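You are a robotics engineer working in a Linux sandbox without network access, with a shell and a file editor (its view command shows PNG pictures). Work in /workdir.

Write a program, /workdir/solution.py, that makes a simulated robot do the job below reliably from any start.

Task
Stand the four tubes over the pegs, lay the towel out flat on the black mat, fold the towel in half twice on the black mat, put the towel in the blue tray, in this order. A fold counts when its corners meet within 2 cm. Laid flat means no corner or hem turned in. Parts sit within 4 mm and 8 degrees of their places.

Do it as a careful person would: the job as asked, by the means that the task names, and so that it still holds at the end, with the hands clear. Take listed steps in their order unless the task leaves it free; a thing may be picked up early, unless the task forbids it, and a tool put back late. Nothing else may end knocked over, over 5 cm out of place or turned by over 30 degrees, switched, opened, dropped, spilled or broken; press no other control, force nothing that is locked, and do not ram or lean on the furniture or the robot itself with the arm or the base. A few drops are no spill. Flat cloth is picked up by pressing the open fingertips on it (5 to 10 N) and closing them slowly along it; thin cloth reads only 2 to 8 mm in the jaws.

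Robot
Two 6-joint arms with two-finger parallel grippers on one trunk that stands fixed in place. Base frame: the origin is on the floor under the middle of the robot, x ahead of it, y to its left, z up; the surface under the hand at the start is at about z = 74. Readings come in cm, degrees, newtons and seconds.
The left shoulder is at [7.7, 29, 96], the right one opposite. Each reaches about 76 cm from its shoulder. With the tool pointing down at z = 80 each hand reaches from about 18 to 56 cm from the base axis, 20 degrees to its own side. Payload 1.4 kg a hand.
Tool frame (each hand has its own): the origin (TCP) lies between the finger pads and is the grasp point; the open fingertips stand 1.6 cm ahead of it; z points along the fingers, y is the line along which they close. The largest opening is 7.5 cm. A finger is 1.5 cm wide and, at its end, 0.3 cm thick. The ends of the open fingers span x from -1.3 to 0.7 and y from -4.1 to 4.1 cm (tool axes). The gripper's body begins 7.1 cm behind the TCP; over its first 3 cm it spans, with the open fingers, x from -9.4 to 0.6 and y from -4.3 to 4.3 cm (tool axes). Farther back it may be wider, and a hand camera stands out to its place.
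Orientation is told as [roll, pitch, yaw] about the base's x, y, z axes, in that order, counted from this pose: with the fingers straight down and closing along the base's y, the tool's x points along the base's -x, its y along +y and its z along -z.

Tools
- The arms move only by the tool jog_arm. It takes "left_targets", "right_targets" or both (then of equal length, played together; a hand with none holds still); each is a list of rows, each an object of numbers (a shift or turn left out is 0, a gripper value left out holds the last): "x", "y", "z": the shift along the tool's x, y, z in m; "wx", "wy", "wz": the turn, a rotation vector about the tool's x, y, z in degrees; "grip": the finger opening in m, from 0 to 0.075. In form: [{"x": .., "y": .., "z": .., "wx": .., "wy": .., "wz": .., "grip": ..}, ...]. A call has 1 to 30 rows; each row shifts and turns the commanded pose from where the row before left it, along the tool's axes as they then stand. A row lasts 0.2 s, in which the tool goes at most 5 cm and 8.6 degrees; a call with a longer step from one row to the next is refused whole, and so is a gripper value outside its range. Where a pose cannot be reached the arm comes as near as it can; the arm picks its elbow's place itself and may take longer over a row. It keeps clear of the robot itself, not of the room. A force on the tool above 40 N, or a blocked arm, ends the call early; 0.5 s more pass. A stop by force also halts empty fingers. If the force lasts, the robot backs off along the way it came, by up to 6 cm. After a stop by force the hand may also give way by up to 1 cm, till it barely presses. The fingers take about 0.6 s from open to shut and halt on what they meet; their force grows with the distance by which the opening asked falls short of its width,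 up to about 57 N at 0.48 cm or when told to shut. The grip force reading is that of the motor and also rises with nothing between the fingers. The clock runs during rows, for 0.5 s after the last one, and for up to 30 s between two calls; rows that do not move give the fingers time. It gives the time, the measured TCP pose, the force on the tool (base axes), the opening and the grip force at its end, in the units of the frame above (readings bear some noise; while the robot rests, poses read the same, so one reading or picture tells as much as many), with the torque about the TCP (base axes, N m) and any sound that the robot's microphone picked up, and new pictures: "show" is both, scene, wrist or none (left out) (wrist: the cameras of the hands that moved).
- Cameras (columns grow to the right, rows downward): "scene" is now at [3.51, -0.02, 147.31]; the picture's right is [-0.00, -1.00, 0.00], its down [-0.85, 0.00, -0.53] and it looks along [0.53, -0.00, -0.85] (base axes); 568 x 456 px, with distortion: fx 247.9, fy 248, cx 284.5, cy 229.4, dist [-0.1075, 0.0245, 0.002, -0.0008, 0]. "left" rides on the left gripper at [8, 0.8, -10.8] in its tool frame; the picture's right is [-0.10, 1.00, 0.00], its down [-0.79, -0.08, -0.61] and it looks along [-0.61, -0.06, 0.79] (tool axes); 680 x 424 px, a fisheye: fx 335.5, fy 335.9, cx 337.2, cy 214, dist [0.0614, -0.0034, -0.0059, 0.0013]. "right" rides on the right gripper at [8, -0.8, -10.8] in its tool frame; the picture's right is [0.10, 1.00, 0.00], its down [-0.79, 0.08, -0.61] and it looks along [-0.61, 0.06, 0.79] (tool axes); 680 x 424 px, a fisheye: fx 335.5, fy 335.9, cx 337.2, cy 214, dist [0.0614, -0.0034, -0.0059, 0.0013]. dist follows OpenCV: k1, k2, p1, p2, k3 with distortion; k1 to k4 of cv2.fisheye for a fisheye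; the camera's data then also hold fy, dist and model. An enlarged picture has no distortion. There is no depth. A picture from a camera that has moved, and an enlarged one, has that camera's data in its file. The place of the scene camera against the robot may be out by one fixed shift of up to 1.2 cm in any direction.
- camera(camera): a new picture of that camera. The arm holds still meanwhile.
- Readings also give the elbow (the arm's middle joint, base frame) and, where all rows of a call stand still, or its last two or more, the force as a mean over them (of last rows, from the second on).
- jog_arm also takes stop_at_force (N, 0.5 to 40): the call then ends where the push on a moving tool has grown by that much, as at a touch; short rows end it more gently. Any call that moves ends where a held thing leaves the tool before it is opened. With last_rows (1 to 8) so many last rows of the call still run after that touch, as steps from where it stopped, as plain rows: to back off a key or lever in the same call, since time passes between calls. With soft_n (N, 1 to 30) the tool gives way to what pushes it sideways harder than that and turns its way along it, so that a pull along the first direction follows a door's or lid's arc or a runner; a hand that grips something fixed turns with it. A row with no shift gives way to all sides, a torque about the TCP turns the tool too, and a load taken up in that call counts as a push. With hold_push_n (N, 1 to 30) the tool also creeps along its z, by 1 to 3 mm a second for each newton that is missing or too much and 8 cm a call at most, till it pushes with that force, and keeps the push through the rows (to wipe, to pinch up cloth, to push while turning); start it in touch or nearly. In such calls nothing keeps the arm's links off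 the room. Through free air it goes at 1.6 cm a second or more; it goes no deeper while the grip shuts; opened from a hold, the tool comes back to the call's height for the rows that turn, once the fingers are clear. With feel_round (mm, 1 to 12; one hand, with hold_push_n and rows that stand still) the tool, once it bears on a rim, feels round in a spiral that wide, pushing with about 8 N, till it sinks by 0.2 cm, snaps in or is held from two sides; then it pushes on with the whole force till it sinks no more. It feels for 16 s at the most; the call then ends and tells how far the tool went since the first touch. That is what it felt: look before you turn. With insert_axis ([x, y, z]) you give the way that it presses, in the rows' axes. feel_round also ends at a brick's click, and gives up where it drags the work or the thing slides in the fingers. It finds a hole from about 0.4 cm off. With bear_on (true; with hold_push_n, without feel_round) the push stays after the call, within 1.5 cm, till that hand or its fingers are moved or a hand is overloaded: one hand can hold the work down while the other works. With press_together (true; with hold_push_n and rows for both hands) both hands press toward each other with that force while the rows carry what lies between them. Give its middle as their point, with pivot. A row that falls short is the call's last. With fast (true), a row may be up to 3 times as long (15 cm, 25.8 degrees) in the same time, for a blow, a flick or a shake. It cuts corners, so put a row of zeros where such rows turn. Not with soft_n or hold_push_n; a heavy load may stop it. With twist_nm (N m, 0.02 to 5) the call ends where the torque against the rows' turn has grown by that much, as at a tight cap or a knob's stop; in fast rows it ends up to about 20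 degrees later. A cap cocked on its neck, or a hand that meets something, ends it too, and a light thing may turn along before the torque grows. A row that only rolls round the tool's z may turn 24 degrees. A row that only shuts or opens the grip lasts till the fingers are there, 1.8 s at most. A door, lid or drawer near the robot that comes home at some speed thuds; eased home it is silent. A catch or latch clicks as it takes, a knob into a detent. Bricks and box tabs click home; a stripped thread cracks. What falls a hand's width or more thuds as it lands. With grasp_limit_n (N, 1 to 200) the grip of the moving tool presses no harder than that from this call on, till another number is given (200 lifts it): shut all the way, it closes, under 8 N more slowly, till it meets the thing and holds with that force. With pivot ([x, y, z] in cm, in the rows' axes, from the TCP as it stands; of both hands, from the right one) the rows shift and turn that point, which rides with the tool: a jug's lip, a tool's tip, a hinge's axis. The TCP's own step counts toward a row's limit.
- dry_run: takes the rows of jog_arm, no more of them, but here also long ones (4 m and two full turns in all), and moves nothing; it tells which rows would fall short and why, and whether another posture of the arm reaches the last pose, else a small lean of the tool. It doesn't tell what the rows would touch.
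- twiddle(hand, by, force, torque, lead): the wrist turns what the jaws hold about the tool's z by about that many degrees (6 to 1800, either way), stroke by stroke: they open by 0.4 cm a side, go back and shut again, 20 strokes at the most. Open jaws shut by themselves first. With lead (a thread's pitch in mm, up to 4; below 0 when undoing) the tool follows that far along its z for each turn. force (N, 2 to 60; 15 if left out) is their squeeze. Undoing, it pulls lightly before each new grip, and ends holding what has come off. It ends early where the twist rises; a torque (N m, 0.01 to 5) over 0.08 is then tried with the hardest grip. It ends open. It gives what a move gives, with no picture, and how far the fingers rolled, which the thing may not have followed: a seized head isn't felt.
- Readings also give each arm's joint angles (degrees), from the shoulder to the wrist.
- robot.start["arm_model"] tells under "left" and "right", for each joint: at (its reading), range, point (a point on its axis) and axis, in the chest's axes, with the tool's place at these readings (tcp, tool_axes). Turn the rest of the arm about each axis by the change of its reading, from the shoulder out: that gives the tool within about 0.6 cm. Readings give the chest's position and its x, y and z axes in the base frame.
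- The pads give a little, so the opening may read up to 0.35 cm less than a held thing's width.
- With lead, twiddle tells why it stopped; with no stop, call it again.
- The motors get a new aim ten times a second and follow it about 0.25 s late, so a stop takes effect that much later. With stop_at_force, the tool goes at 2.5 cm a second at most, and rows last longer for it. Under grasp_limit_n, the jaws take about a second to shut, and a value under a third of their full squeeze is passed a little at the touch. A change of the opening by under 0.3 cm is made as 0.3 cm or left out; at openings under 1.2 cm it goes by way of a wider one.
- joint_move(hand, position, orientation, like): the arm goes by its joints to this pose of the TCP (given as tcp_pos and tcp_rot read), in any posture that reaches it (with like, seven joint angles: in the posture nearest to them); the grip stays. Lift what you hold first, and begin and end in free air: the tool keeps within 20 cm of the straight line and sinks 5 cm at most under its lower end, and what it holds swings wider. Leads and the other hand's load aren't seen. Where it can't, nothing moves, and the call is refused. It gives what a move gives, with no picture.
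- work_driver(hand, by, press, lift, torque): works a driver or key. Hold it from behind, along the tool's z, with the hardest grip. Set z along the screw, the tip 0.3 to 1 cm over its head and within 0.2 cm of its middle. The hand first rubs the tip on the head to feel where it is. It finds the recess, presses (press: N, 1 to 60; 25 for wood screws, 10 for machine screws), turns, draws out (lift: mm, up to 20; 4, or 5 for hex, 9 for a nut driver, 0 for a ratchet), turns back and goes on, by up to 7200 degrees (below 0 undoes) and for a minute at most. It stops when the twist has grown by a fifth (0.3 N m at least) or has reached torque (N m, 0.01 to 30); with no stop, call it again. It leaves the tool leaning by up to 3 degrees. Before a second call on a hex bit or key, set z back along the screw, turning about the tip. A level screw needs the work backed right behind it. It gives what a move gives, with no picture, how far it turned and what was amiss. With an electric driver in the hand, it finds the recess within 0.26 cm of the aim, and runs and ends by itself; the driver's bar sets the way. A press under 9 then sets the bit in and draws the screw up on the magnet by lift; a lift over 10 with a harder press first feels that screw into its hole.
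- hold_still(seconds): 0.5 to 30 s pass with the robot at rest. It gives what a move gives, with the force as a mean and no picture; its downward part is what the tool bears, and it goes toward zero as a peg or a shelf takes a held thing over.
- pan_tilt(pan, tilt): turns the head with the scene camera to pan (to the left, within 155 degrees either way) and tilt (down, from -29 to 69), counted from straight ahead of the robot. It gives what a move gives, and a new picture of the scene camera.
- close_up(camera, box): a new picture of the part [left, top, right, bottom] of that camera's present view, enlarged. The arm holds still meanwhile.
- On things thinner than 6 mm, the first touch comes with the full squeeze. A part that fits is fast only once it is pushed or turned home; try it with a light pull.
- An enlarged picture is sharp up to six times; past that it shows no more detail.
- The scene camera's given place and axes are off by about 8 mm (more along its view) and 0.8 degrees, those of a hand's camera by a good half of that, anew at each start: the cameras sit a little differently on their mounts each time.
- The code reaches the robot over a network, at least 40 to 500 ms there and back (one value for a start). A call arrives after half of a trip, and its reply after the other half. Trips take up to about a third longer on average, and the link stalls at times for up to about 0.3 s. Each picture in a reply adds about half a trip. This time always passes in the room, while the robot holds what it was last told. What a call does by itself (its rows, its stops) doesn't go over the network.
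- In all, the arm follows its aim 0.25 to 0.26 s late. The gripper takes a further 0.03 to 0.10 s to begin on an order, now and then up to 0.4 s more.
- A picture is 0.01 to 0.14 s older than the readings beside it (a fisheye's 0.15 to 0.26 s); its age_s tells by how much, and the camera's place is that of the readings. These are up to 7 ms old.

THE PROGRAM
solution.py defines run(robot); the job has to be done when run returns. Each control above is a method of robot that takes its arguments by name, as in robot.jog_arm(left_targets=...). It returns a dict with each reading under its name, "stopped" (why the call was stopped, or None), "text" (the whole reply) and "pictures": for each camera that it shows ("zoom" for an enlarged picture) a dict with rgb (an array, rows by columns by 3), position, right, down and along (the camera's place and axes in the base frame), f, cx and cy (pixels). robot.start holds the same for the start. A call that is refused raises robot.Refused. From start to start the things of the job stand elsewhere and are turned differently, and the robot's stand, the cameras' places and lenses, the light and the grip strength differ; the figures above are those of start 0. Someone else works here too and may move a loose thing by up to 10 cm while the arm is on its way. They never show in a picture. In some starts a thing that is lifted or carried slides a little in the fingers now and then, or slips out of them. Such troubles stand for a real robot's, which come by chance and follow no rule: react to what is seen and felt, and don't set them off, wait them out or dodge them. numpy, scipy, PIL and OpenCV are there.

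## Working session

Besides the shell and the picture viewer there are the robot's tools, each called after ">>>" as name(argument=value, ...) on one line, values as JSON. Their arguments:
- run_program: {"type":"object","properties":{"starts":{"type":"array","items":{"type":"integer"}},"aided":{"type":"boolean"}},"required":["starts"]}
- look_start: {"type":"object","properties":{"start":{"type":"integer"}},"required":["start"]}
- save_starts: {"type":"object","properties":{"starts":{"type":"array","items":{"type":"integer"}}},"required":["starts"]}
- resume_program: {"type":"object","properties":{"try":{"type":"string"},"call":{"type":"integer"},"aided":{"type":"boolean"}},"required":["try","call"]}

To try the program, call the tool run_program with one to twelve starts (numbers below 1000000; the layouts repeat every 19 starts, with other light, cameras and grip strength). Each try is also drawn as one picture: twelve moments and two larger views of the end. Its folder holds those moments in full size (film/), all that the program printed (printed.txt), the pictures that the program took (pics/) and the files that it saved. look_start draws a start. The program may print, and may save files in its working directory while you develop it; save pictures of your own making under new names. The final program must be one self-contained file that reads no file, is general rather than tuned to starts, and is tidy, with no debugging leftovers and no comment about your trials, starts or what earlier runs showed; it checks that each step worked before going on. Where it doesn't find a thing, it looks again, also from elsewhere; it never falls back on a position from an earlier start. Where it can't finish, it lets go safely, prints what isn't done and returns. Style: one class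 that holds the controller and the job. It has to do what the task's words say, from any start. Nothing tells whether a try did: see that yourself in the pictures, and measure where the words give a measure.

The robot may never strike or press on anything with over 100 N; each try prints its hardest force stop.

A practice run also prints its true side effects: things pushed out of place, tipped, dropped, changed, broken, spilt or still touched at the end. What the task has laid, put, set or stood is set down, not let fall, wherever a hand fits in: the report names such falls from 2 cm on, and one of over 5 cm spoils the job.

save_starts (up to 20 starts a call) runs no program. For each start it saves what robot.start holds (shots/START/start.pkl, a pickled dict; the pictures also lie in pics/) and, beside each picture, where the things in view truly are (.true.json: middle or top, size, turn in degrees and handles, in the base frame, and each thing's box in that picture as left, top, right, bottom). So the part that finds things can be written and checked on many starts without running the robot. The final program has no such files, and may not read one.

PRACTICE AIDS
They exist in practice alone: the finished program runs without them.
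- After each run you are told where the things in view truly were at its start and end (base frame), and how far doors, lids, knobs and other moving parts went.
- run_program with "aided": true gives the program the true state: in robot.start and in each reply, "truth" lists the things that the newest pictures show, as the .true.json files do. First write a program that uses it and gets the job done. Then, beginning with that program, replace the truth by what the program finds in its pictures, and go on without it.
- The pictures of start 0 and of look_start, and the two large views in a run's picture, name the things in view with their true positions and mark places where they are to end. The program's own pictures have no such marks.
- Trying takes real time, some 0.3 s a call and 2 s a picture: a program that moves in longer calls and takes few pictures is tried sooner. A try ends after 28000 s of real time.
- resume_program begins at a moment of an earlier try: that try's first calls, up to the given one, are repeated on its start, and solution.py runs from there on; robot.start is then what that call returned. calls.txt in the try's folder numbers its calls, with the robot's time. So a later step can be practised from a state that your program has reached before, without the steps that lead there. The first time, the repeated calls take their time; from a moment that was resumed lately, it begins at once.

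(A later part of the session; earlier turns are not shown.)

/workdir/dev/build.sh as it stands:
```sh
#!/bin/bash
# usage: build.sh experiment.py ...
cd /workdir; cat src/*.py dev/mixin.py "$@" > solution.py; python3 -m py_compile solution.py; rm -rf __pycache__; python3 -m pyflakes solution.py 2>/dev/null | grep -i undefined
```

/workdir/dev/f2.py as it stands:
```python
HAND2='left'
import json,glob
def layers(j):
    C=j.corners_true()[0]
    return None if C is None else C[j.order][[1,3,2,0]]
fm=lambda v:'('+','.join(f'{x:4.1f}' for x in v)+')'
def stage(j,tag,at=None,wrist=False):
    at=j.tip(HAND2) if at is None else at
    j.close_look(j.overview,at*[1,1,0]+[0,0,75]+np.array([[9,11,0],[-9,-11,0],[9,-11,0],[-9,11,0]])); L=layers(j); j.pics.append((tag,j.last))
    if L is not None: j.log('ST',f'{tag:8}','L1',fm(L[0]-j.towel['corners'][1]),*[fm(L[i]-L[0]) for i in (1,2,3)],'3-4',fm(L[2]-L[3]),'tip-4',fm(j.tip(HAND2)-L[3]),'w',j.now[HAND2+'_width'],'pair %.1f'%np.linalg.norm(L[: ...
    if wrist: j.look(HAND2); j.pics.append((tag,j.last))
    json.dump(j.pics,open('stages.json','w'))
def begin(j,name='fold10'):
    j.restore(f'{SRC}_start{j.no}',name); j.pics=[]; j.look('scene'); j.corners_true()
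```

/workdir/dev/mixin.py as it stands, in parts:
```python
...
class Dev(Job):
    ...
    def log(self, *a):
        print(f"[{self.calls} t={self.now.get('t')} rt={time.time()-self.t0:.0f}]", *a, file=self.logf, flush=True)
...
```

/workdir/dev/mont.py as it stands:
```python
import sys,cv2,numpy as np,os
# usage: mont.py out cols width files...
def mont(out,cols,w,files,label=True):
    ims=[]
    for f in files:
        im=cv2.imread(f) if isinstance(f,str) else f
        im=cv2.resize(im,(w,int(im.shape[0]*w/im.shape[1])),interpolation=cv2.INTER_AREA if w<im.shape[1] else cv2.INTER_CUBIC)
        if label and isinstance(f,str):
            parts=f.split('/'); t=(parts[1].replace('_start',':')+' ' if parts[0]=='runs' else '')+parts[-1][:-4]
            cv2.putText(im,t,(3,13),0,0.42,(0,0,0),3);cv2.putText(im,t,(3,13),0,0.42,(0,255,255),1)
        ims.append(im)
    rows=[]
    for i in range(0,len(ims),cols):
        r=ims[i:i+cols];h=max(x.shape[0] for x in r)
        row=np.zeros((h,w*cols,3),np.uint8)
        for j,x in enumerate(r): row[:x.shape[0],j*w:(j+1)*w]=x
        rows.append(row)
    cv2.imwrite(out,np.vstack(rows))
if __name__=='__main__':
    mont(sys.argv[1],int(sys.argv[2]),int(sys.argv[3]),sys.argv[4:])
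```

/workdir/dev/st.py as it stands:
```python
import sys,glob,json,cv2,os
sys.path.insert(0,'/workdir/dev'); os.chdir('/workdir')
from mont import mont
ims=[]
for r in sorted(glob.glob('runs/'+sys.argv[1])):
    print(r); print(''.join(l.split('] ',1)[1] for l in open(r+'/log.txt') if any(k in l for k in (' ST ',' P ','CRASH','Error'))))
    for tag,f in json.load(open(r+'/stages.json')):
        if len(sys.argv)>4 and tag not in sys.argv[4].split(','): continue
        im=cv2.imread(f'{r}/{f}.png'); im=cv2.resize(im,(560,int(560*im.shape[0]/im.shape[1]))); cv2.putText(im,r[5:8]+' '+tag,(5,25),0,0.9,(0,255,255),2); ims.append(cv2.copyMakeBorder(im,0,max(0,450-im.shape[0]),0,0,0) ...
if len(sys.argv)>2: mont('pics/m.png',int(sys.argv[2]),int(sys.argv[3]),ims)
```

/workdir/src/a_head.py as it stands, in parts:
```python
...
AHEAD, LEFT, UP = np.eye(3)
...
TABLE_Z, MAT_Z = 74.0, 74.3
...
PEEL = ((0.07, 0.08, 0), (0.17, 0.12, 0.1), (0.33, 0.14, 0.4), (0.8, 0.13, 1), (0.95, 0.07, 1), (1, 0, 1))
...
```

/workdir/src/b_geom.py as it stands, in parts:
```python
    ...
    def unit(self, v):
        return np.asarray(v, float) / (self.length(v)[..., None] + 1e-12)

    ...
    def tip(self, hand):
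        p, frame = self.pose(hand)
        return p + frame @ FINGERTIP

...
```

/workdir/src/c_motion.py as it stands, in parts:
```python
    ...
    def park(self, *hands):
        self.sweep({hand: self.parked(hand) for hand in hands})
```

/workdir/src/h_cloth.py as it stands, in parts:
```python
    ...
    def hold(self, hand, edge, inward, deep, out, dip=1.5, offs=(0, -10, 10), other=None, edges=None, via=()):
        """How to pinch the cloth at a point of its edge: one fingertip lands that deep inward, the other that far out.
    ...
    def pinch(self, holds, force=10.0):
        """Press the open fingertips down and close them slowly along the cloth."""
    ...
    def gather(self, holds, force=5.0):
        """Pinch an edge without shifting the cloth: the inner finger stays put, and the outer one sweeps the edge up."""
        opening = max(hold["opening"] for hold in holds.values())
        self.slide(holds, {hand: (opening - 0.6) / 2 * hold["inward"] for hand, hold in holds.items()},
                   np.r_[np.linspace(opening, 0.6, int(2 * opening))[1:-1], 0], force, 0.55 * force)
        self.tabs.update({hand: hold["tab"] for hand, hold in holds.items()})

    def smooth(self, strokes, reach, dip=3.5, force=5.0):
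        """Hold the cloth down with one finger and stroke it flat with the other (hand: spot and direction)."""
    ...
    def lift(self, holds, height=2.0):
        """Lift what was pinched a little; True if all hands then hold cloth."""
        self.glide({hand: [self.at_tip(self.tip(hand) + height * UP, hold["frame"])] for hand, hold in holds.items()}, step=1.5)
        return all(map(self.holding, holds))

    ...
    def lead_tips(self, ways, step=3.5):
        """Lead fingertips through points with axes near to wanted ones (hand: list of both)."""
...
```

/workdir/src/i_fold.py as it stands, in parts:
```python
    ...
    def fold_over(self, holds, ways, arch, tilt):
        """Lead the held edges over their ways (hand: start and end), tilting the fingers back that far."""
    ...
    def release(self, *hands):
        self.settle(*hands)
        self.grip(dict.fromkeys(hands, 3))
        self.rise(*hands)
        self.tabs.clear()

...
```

View /workdir/pics/m.png

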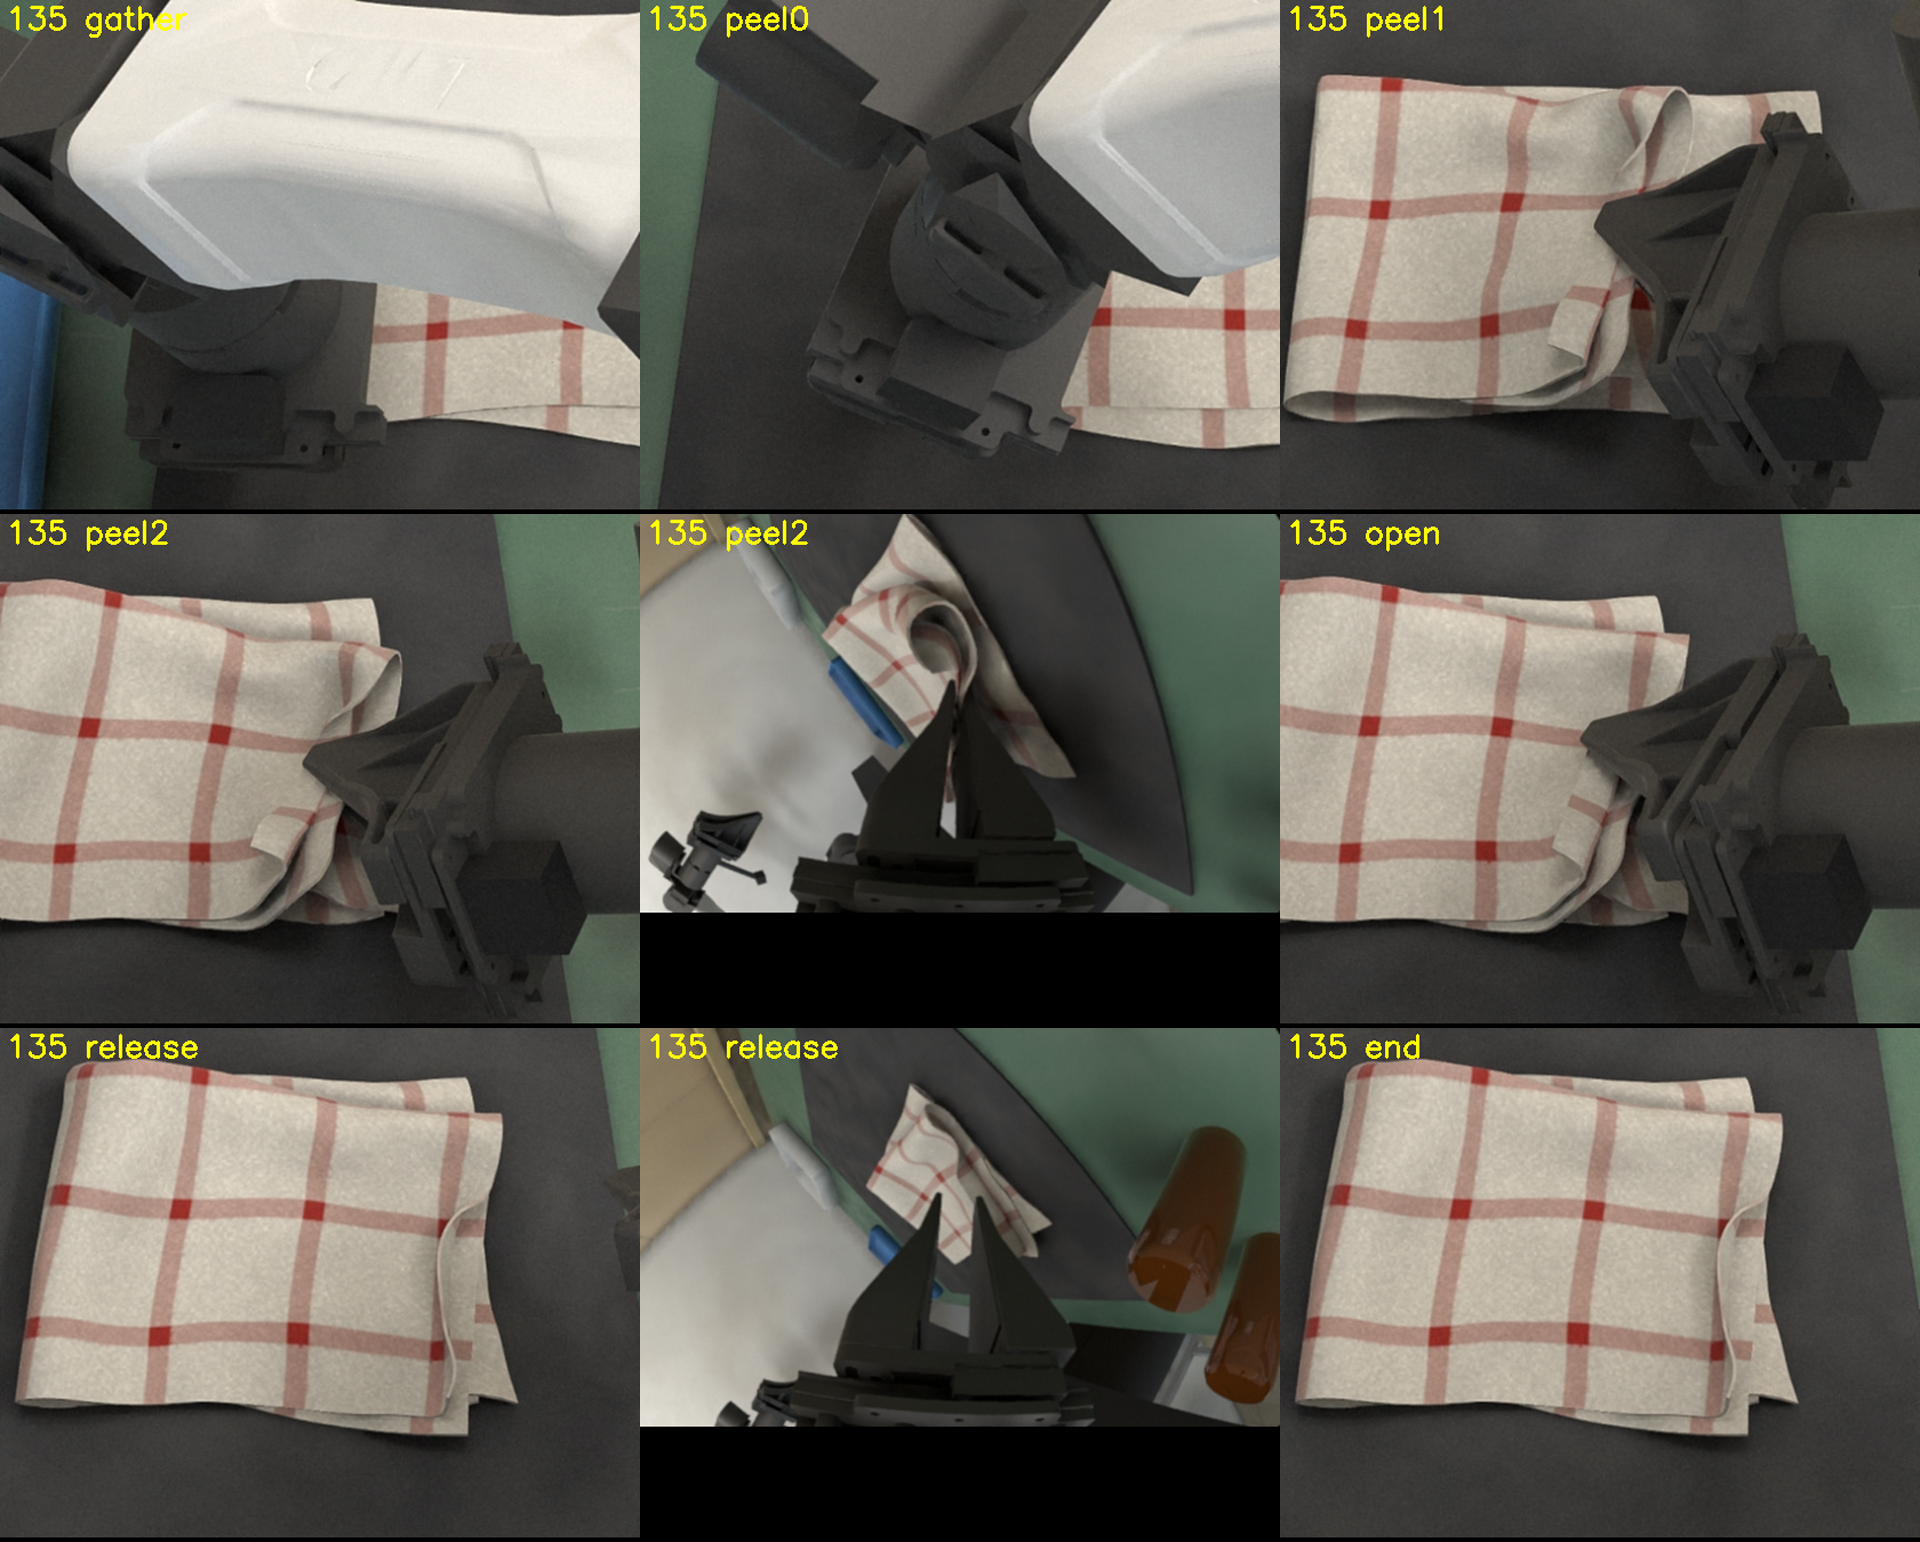

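```bash
cd /workdir && cat > dev/e48.py <<'E'
SRC=132; HAND2='left'
def main(j):
    begin(j); self=j; h=HAND2; left,right=j.towel['corners'][:2]; P=dict(a=6.6,open=7.0,force=10); j.log('P',P)
    j.obstacles=[]
    along = self.unit(right - left); mid=(left+right)/2+P['a']*np.cross(UP,along)+0.5*along
    holds = {h: self.hold(h, mid, along, P['open']/2, P['open']/2, 0, offs=[0])}; holds[h]['tip'][2]=MAT_Z+0.2; j.log('P',holds[h]['room'],holds[h]['frame'].round(2).tolist())
    self.pinch(holds,P['force']); stage(j,'pinch',wrist=True)
    start = np.r_[self.tip(h)[:2], MAT_Z]; F=holds[h]['frame']
    self.lead_tips({h:[(start+7*UP,F)]},step=1.5); stage(j,'lift7',wrist=True)
    self.lead_tips({h:[(start+19.5*UP,F)]},step=1.5); stage(j,'lift19',wrist=True)
    self.lead_tips({h:[(start+z*UP-y*along,F) for y,z in ((-6,19),(-6,18),(-3,16),(2,11),(5,6),(6.5,1.8))]},step=1.5); stage(j,'down',right+[5,12,0])
    self.release(h); self.park(h); stage(j,'end',right+[5,12,0])
E
dev/build.sh dev/f2.py dev/e48.py
```

```text
(no output)
```

>>> resume_program(try="132_start141", call=242, aided=true)

```text
start 141: the program ran to its end; ended at 481 s after 23 calls; force stops 0; side effects: none; picture: runs/136_start141/film.png
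truly, at the start (base frame, cm): peg drainer middle [56.8, -33.1, 76.5], turned -3.0 degrees; rinsed tube middle [21.6, -37.2, 77.3], turned 68.0 degrees; rinsed tube middle [35.2, -32.7, 77.3], turned -135.0 degrees; rinsed tube middle [22.6, -29.1, 77.3], turned -106.0 degrees; rinsed tube middle [28.1, -28.7, 77.3], turned -147.0 degrees; towel middle [57.5, 33.2, 75.9], its own corners [[52.4, 38.0, 77.2], [53.5, 23.8, 74.5], [66.7, 25.6, 74.5], [63.7, 42.4, 74.8]], 30% lying open; black mat top [38.0, -1.5, 74.3], turned -90.0 degrees; tray top [28.6, 34.4, 74.4], turned -86.0 degrees; blue tray middle [28.6, 34.4, 75.1], turned -86.0 degrees
truly, at the end (base frame, cm): peg drainer middle [56.8, -33.1, 76.5], turned -3.0 degrees; rinsed tube middle [21.6, -37.2, 77.3], turned 68.0 degrees; rinsed tube middle [35.2, -32.7, 77.3], turned -135.0 degrees; rinsed tube middle [22.6, -29.1, 77.3], turned -106.0 degrees; rinsed tube middle [28.1, -28.7, 77.3], turned -147.0 degrees; towel middle [37.5, 0.4, 76.2], its own corners [[29.5, -4.5, 74.4], [31.0, 0.2, 74.7], [38.8, -2.0, 74.4], [40.7, -10.0, 74.4]], 26% lying open; black mat top [38.0, -1.5, 74.3], turned -90.0 degrees; tray top [28.6, 34.4, 74.4], turned -86.0 degrees; blue tray middle [28.6, 34.4, 75.1], turned -86.0 degrees
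```

```bash
cd /workdir && python3 dev/st.py '136_*' 4 490; grep ODD runs/136_*/log.txt
```

```text
runs/136_start141
P {'a': 6.6, 'open': 7.0, 'force': 10}
P 7.368011455117642 [[-1.0, 0.04, 0.0], [0.04, 1.0, 0.0], [0.0, 0.0, -1.0]]
ST pinch    L1 ( 0.8, 0.7, 1.0) (-0.1, 1.1,-0.4) ( 0.2,28.9,-0.9) ( 1.1,32.7,-0.9) 3-4 (-0.9,-3.8, 0.0) tip-4 ( 5.5,-17.5,-0.0) w 0.3 pair 32.7
ST lift7    L1 ( 1.0, 0.8, 1.1) (-1.0, 3.3,-0.9) (-0.0,26.7,-1.0) ( 1.2,32.3,-1.0) 3-4 (-1.2,-5.6, 0.0) tip-4 ( 5.1,-16.8, 6.8) w 0.21 pair 32.3
ST lift19   L1 (13.2,12.0, 0.9) (-10.3, 1.8, 3.3) (-9.1, 5.1, 3.7) (-2.9, 9.0,-0.8) 3-4 (-6.2,-3.9, 4.5) tip-4 (-3.2,-4.7,19.3) w 0.21 pair 11.1
ST down     L1 (13.3, 6.5, 0.1) (-11.2, 5.5, 0.0) (-9.8,10.2, 0.3) (-2.0, 8.0, 0.0) 3-4 (-7.8, 2.2, 0.3) tip-4 (-3.4, 7.7, 1.6) w 0.21 pair 14.1
ST end      L1 (13.2, 6.5, 0.1) (-11.2, 5.5, 0.0) (-9.7,10.2, 0.3) (-1.9, 8.0, 0.0) 3-4 (-7.8, 2.2, 0.3) tip-4 (-20.6,31.4,20.5) w 3.01 pair 14.1
```

View /workdir/pics/m.png

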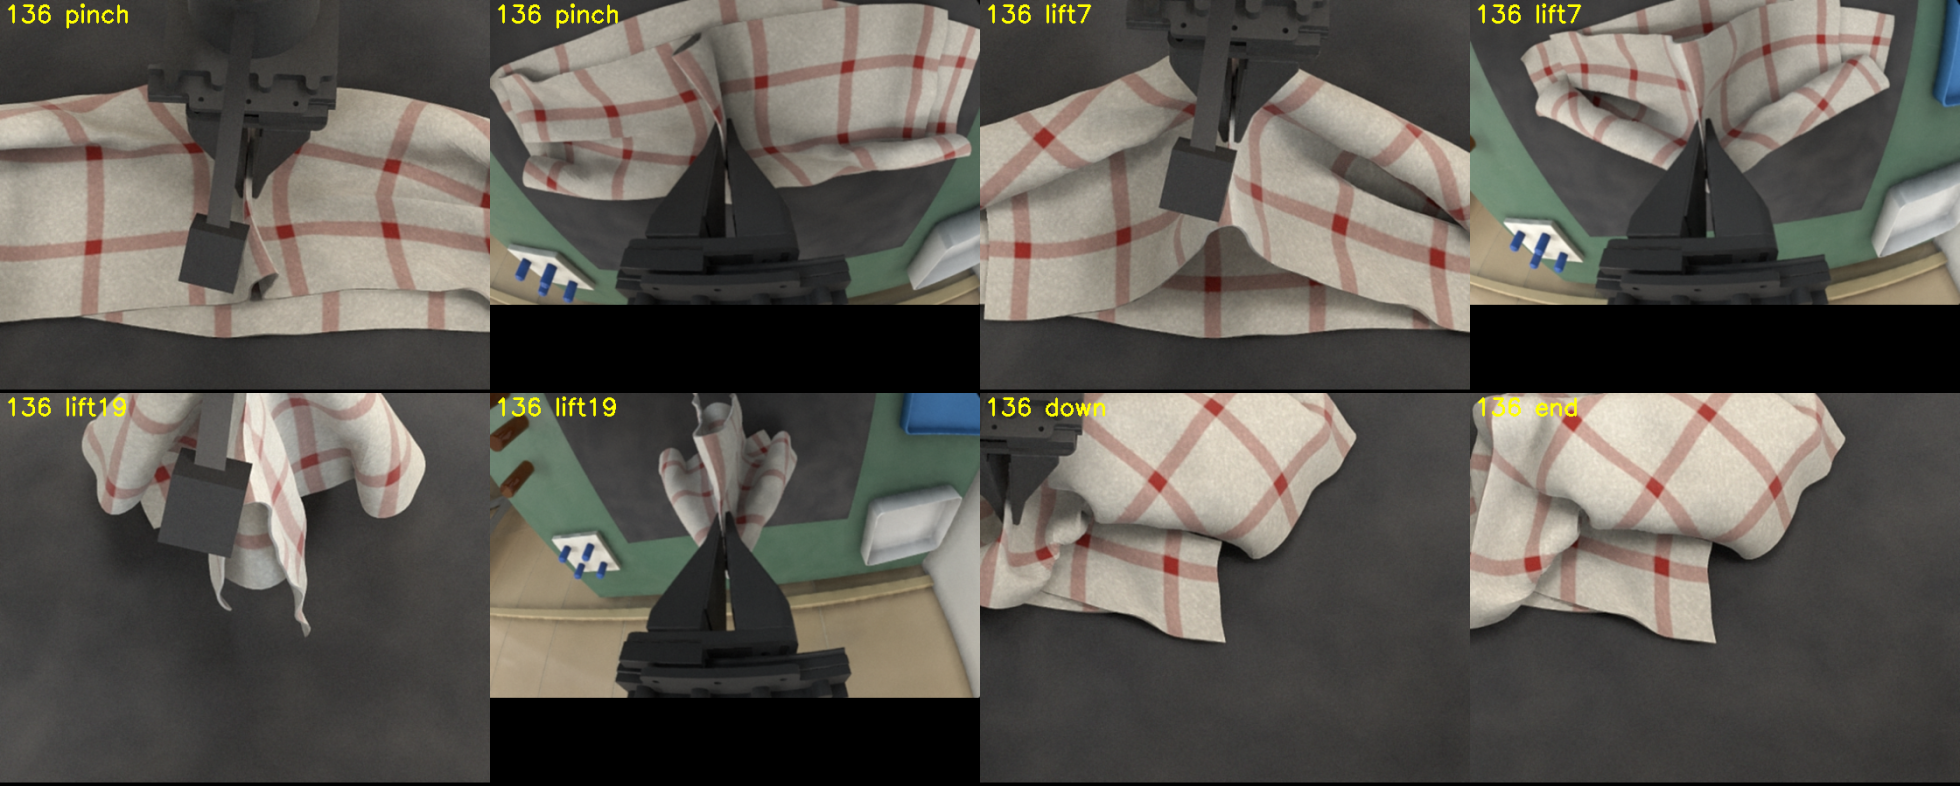

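```bash
cd /workdir && cat > dev/e49.py <<'E'
SRC=132; HAND2='left'
V={137:dict(a=8,deep=3.5,extra=3.4),138:dict(a=6.4,deep=2.3,extra=2.3),139:dict(a=6.4,deep=5.2,extra=5.0),140:dict(a=9.5,deep=3.5,extra=3.4)}
def main(j):
    begin(j); self=j; left,right=j.towel['corners'][:2]; P=V[j.run_no]; j.log('P',P)
    along = self.unit(right - left); away=np.cross(UP, along); at=right+[5,6,0]
    holds = {"left": self.hold("left", left + P["a"] * away, along, P['deep'], 0.8, 3, offs=[0])}
    self.gather(holds)
    start = np.r_[self.tip("left")[:2], MAT_Z]
    self.lift(holds, 0.8); j.log('P w',j.now['left_width'])
    end = right + (start - left) - ((start - left) @ along + P["extra"]) * along - 0.15 * AHEAD
    self.fold_over(holds, {"left": (start, end)}, PEEL, 0)
    self.release("left"); self.park('left'); stage(j,'release',at)
    self.smooth({"left": (right + P['a']*away - 5.5 * along + 0.4 * UP, along)}, 7.4, 4, 7); self.park('left'); stage(j,'mid',at)
    out=self.unit(2*along-away)
    self.smooth({"left": (right - 4.8*out + 0.5 * UP, out)}, 6.0, 3.5, 5)
    self.park("left"); stage(j,'corner',at)
E
dev/build.sh dev/f2.py dev/e49.py
```

```text
(no output)
```

>>> resume_program(try="132_start141", call=242, aided=true)

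```text
start 141: the program ran to its end; ended at 528 s after 55 calls; force stops 0; side effects: none; picture: runs/137_start141/film.png
truly, at the start (base frame, cm): peg drainer middle [56.8, -33.1, 76.5], turned -3.0 degrees; rinsed tube middle [21.6, -37.2, 77.3], turned 68.0 degrees; rinsed tube middle [35.2, -32.7, 77.3], turned -135.0 degrees; rinsed tube middle [22.6, -29.1, 77.3], turned -106.0 degrees; rinsed tube middle [28.1, -28.7, 77.3], turned -147.0 degrees; towel middle [57.5, 33.2, 75.9], its own corners [[52.4, 38.0, 77.2], [53.5, 23.8, 74.5], [66.7, 25.6, 74.5], [63.7, 42.4, 74.8]], 30% lying open; black mat top [38.0, -1.5, 74.3], turned -90.0 degrees; tray top [28.6, 34.4, 74.4], turned -86.0 degrees; blue tray middle [28.6, 34.4, 75.1], turned -86.0 degrees
truly, at the end (base frame, cm): peg drainer middle [56.8, -33.1, 76.5], turned -3.0 degrees; rinsed tube middle [21.6, -37.2, 77.3], turned 68.0 degrees; rinsed tube middle [35.2, -32.7, 77.3], turned -135.0 degrees; rinsed tube middle [22.6, -29.1, 77.3], turned -106.0 degrees; rinsed tube middle [28.1, -28.7, 77.3], turned -147.0 degrees; towel middle [34.5, -9.2, 75.3], its own corners [[28.0, -17.2, 74.7], [27.8, -15.7, 75.6], [32.2, -10.4, 78.4], [27.9, -16.1, 75.0]], 24% lying open; black mat top [38.0, -1.5, 74.3], turned -90.0 degrees; tray top [28.6, 34.4, 74.4], turned -86.0 degrees; blue tray middle [28.6, 34.4, 75.1], turned -86.0 degrees
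```

>>> resume_program(try="132_start141", call=242, aided=true)

```text
start 141: the program ran to its end; ended at 461 s after 15 calls; force stops 0; side effects: gc cloth is still touched; picture: runs/138_start141/film.png
truly, at the start (base frame, cm): peg drainer middle [56.8, -33.1, 76.5], turned -3.0 degrees; rinsed tube middle [21.6, -37.2, 77.3], turned 68.0 degrees; rinsed tube middle [35.2, -32.7, 77.3], turned -135.0 degrees; rinsed tube middle [22.6, -29.1, 77.3], turned -106.0 degrees; rinsed tube middle [28.1, -28.7, 77.3], turned -147.0 degrees; towel middle [57.5, 33.2, 75.9], its own corners [[52.4, 38.0, 77.2], [53.5, 23.8, 74.5], [66.7, 25.6, 74.5], [63.7, 42.4, 74.8]], 30% lying open; black mat top [38.0, -1.5, 74.3], turned -90.0 degrees; tray top [28.6, 34.4, 74.4], turned -86.0 degrees; blue tray middle [28.6, 34.4, 75.1], turned -86.0 degrees
truly, at the end (base frame, cm): peg drainer middle [56.8, -33.1, 76.5], turned -3.0 degrees; rinsed tube middle [21.6, -37.2, 77.3], turned 68.0 degrees; rinsed tube middle [35.2, -32.7, 77.3], turned -135.0 degrees; rinsed tube middle [22.6, -29.1, 77.3], turned -106.0 degrees; rinsed tube middle [28.1, -28.7, 77.3], turned -147.0 degrees; towel middle [34.2, 0.8, 74.7], its own corners [[27.1, -15.6, 74.8], [30.1, 17.6, 74.4], [29.3, 17.0, 74.4], [27.9, -15.8, 74.7]], 48% lying open; black mat top [38.0, -1.5, 74.3], turned -90.0 degrees; tray top [28.6, 34.4, 74.4], turned -86.0 degrees; blue tray middle [28.6, 34.4, 75.1], turned -86.0 degrees; low tub middle [58.0, 33.1, 76.0], turned -81.0 degrees
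CRASH Blocked('stopped in row 1 (left hand): the held thing left the tool; the command
```

>>> resume_program(try="132_start141", call=242, aided=true)

```text
start 141: the program ran to its end; ended at 533 s after 59 calls; force stops 0; side effects: none; picture: runs/139_start141/film.png
truly, at the start (base frame, cm): peg drainer middle [56.8, -33.1, 76.5], turned -3.0 degrees; rinsed tube middle [21.6, -37.2, 77.3], turned 68.0 degrees; rinsed tube middle [35.2, -32.7, 77.3], turned -135.0 degrees; rinsed tube middle [22.6, -29.1, 77.3], turned -106.0 degrees; rinsed tube middle [28.1, -28.7, 77.3], turned -147.0 degrees; towel middle [57.5, 33.2, 75.9], its own corners [[52.4, 38.0, 77.2], [53.5, 23.8, 74.5], [66.7, 25.6, 74.5], [63.7, 42.4, 74.8]], 30% lying open; black mat top [38.0, -1.5, 74.3], turned -90.0 degrees; tray top [28.6, 34.4, 74.4], turned -86.0 degrees; blue tray middle [28.6, 34.4, 75.1], turned -86.0 degrees
truly, at the end (base frame, cm): peg drainer middle [56.8, -33.1, 76.5], turned -3.0 degrees; rinsed tube middle [21.6, -37.2, 77.3], turned 68.0 degrees; rinsed tube middle [35.2, -32.7, 77.3], turned -135.0 degrees; rinsed tube middle [22.6, -29.1, 77.3], turned -106.0 degrees; rinsed tube middle [28.1, -28.7, 77.3], turned -147.0 degrees; towel middle [34.3, -8.4, 74.9], its own corners [[27.6, -17.4, 74.9], [28.8, -16.1, 75.6], [28.3, -14.9, 75.8], [27.7, -16.2, 75.0]], 27% lying open; black mat top [38.0, -1.5, 74.3], turned -90.0 degrees; tray top [28.6, 34.4, 74.4], turned -86.0 degrees; blue tray middle [28.6, 34.4, 75.1], turned -86.0 degrees
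```

>>> resume_program(try="132_start141", call=242, aided=true)

```text
start 141: the program ran to its end; ended at 528 s after 54 calls; force stops 0; side effects: none; picture: runs/140_start141/film.png
truly, at the start (base frame, cm): peg drainer middle [56.8, -33.1, 76.5], turned -3.0 degrees; rinsed tube middle [21.6, -37.2, 77.3], turned 68.0 degrees; rinsed tube middle [35.2, -32.7, 77.3], turned -135.0 degrees; rinsed tube middle [22.6, -29.1, 77.3], turned -106.0 degrees; rinsed tube middle [28.1, -28.7, 77.3], turned -147.0 degrees; towel middle [57.5, 33.2, 75.9], its own corners [[52.4, 38.0, 77.2], [53.5, 23.8, 74.5], [66.7, 25.6, 74.5], [63.7, 42.4, 74.8]], 30% lying open; black mat top [38.0, -1.5, 74.3], turned -90.0 degrees; tray top [28.6, 34.4, 74.4], turned -86.0 degrees; blue tray middle [28.6, 34.4, 75.1], turned -86.0 degrees
truly, at the end (base frame, cm): peg drainer middle [56.8, -33.1, 76.5], turned -3.0 degrees; rinsed tube middle [21.6, -37.2, 77.3], turned 68.0 degrees; rinsed tube middle [35.2, -32.7, 77.3], turned -135.0 degrees; rinsed tube middle [22.6, -29.1, 77.3], turned -106.0 degrees; rinsed tube middle [28.1, -28.7, 77.3], turned -147.0 degrees; towel middle [34.5, -8.5, 75.0], its own corners [[28.0, -17.8, 74.5], [30.9, -13.8, 74.7], [27.9, -14.1, 75.2], [27.8, -16.1, 75.0]], 27% lying open; black mat top [38.0, -1.5, 74.3], turned -90.0 degrees; tray top [28.6, 34.4, 74.4], turned -86.0 degrees; blue tray middle [28.6, 34.4, 75.1], turned -86.0 degrees
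```

```bash
cd /workdir && python3 dev/st.py '1[34][7890]_start141' 3 560 | cut -c1-130
```

```text
runs/137_start141
P {'a': 8, 'deep': 3.5, 'extra': 3.4}
P w 0.3
ST release  L1 ( 0.4, 0.5, 0.8) ( 0.1,-1.3,-0.5) ( 0.1,-0.0, 1.3) ( 4.1, 4.9, 3.7) 3-4 (-4.0,-4.9,-2.4) tip-4 (-13.6,40.0,15.8) w 
ST mid      L1 ( 0.4, 0.5, 0.7) ( 0.1,-1.3,-0.4) (-0.0,-0.2, 0.8) ( 3.4, 4.2, 4.1) 3-4 (-3.4,-4.4,-3.3) tip-4 (-12.8,40.7,15.4) w 
ST corner   L1 ( 0.4, 0.4, 0.7) ( 0.1,-1.1,-0.3) (-0.1, 0.4, 0.6) ( 4.3, 5.7, 3.4) 3-4 (-4.4,-5.3,-2.8) tip-4 (-14.0,39.3,15.9) w 

runs/138_start141
P {'a': 6.4, 'deep': 2.3, 'extra': 2.3}
CRASH Traceback (most recent call last):
Traceback (most recent call last):
  File "/workdir/dev/st.py", line 7, in <module>
    for tag,f in json.load(open(r+'/stages.json')):
                           ~~~~^^^^^^^^^^^^^^^^^^
FileNotFoundError: [Errno 2] No such file or directory: 'runs/138_start141/stages.json'
```

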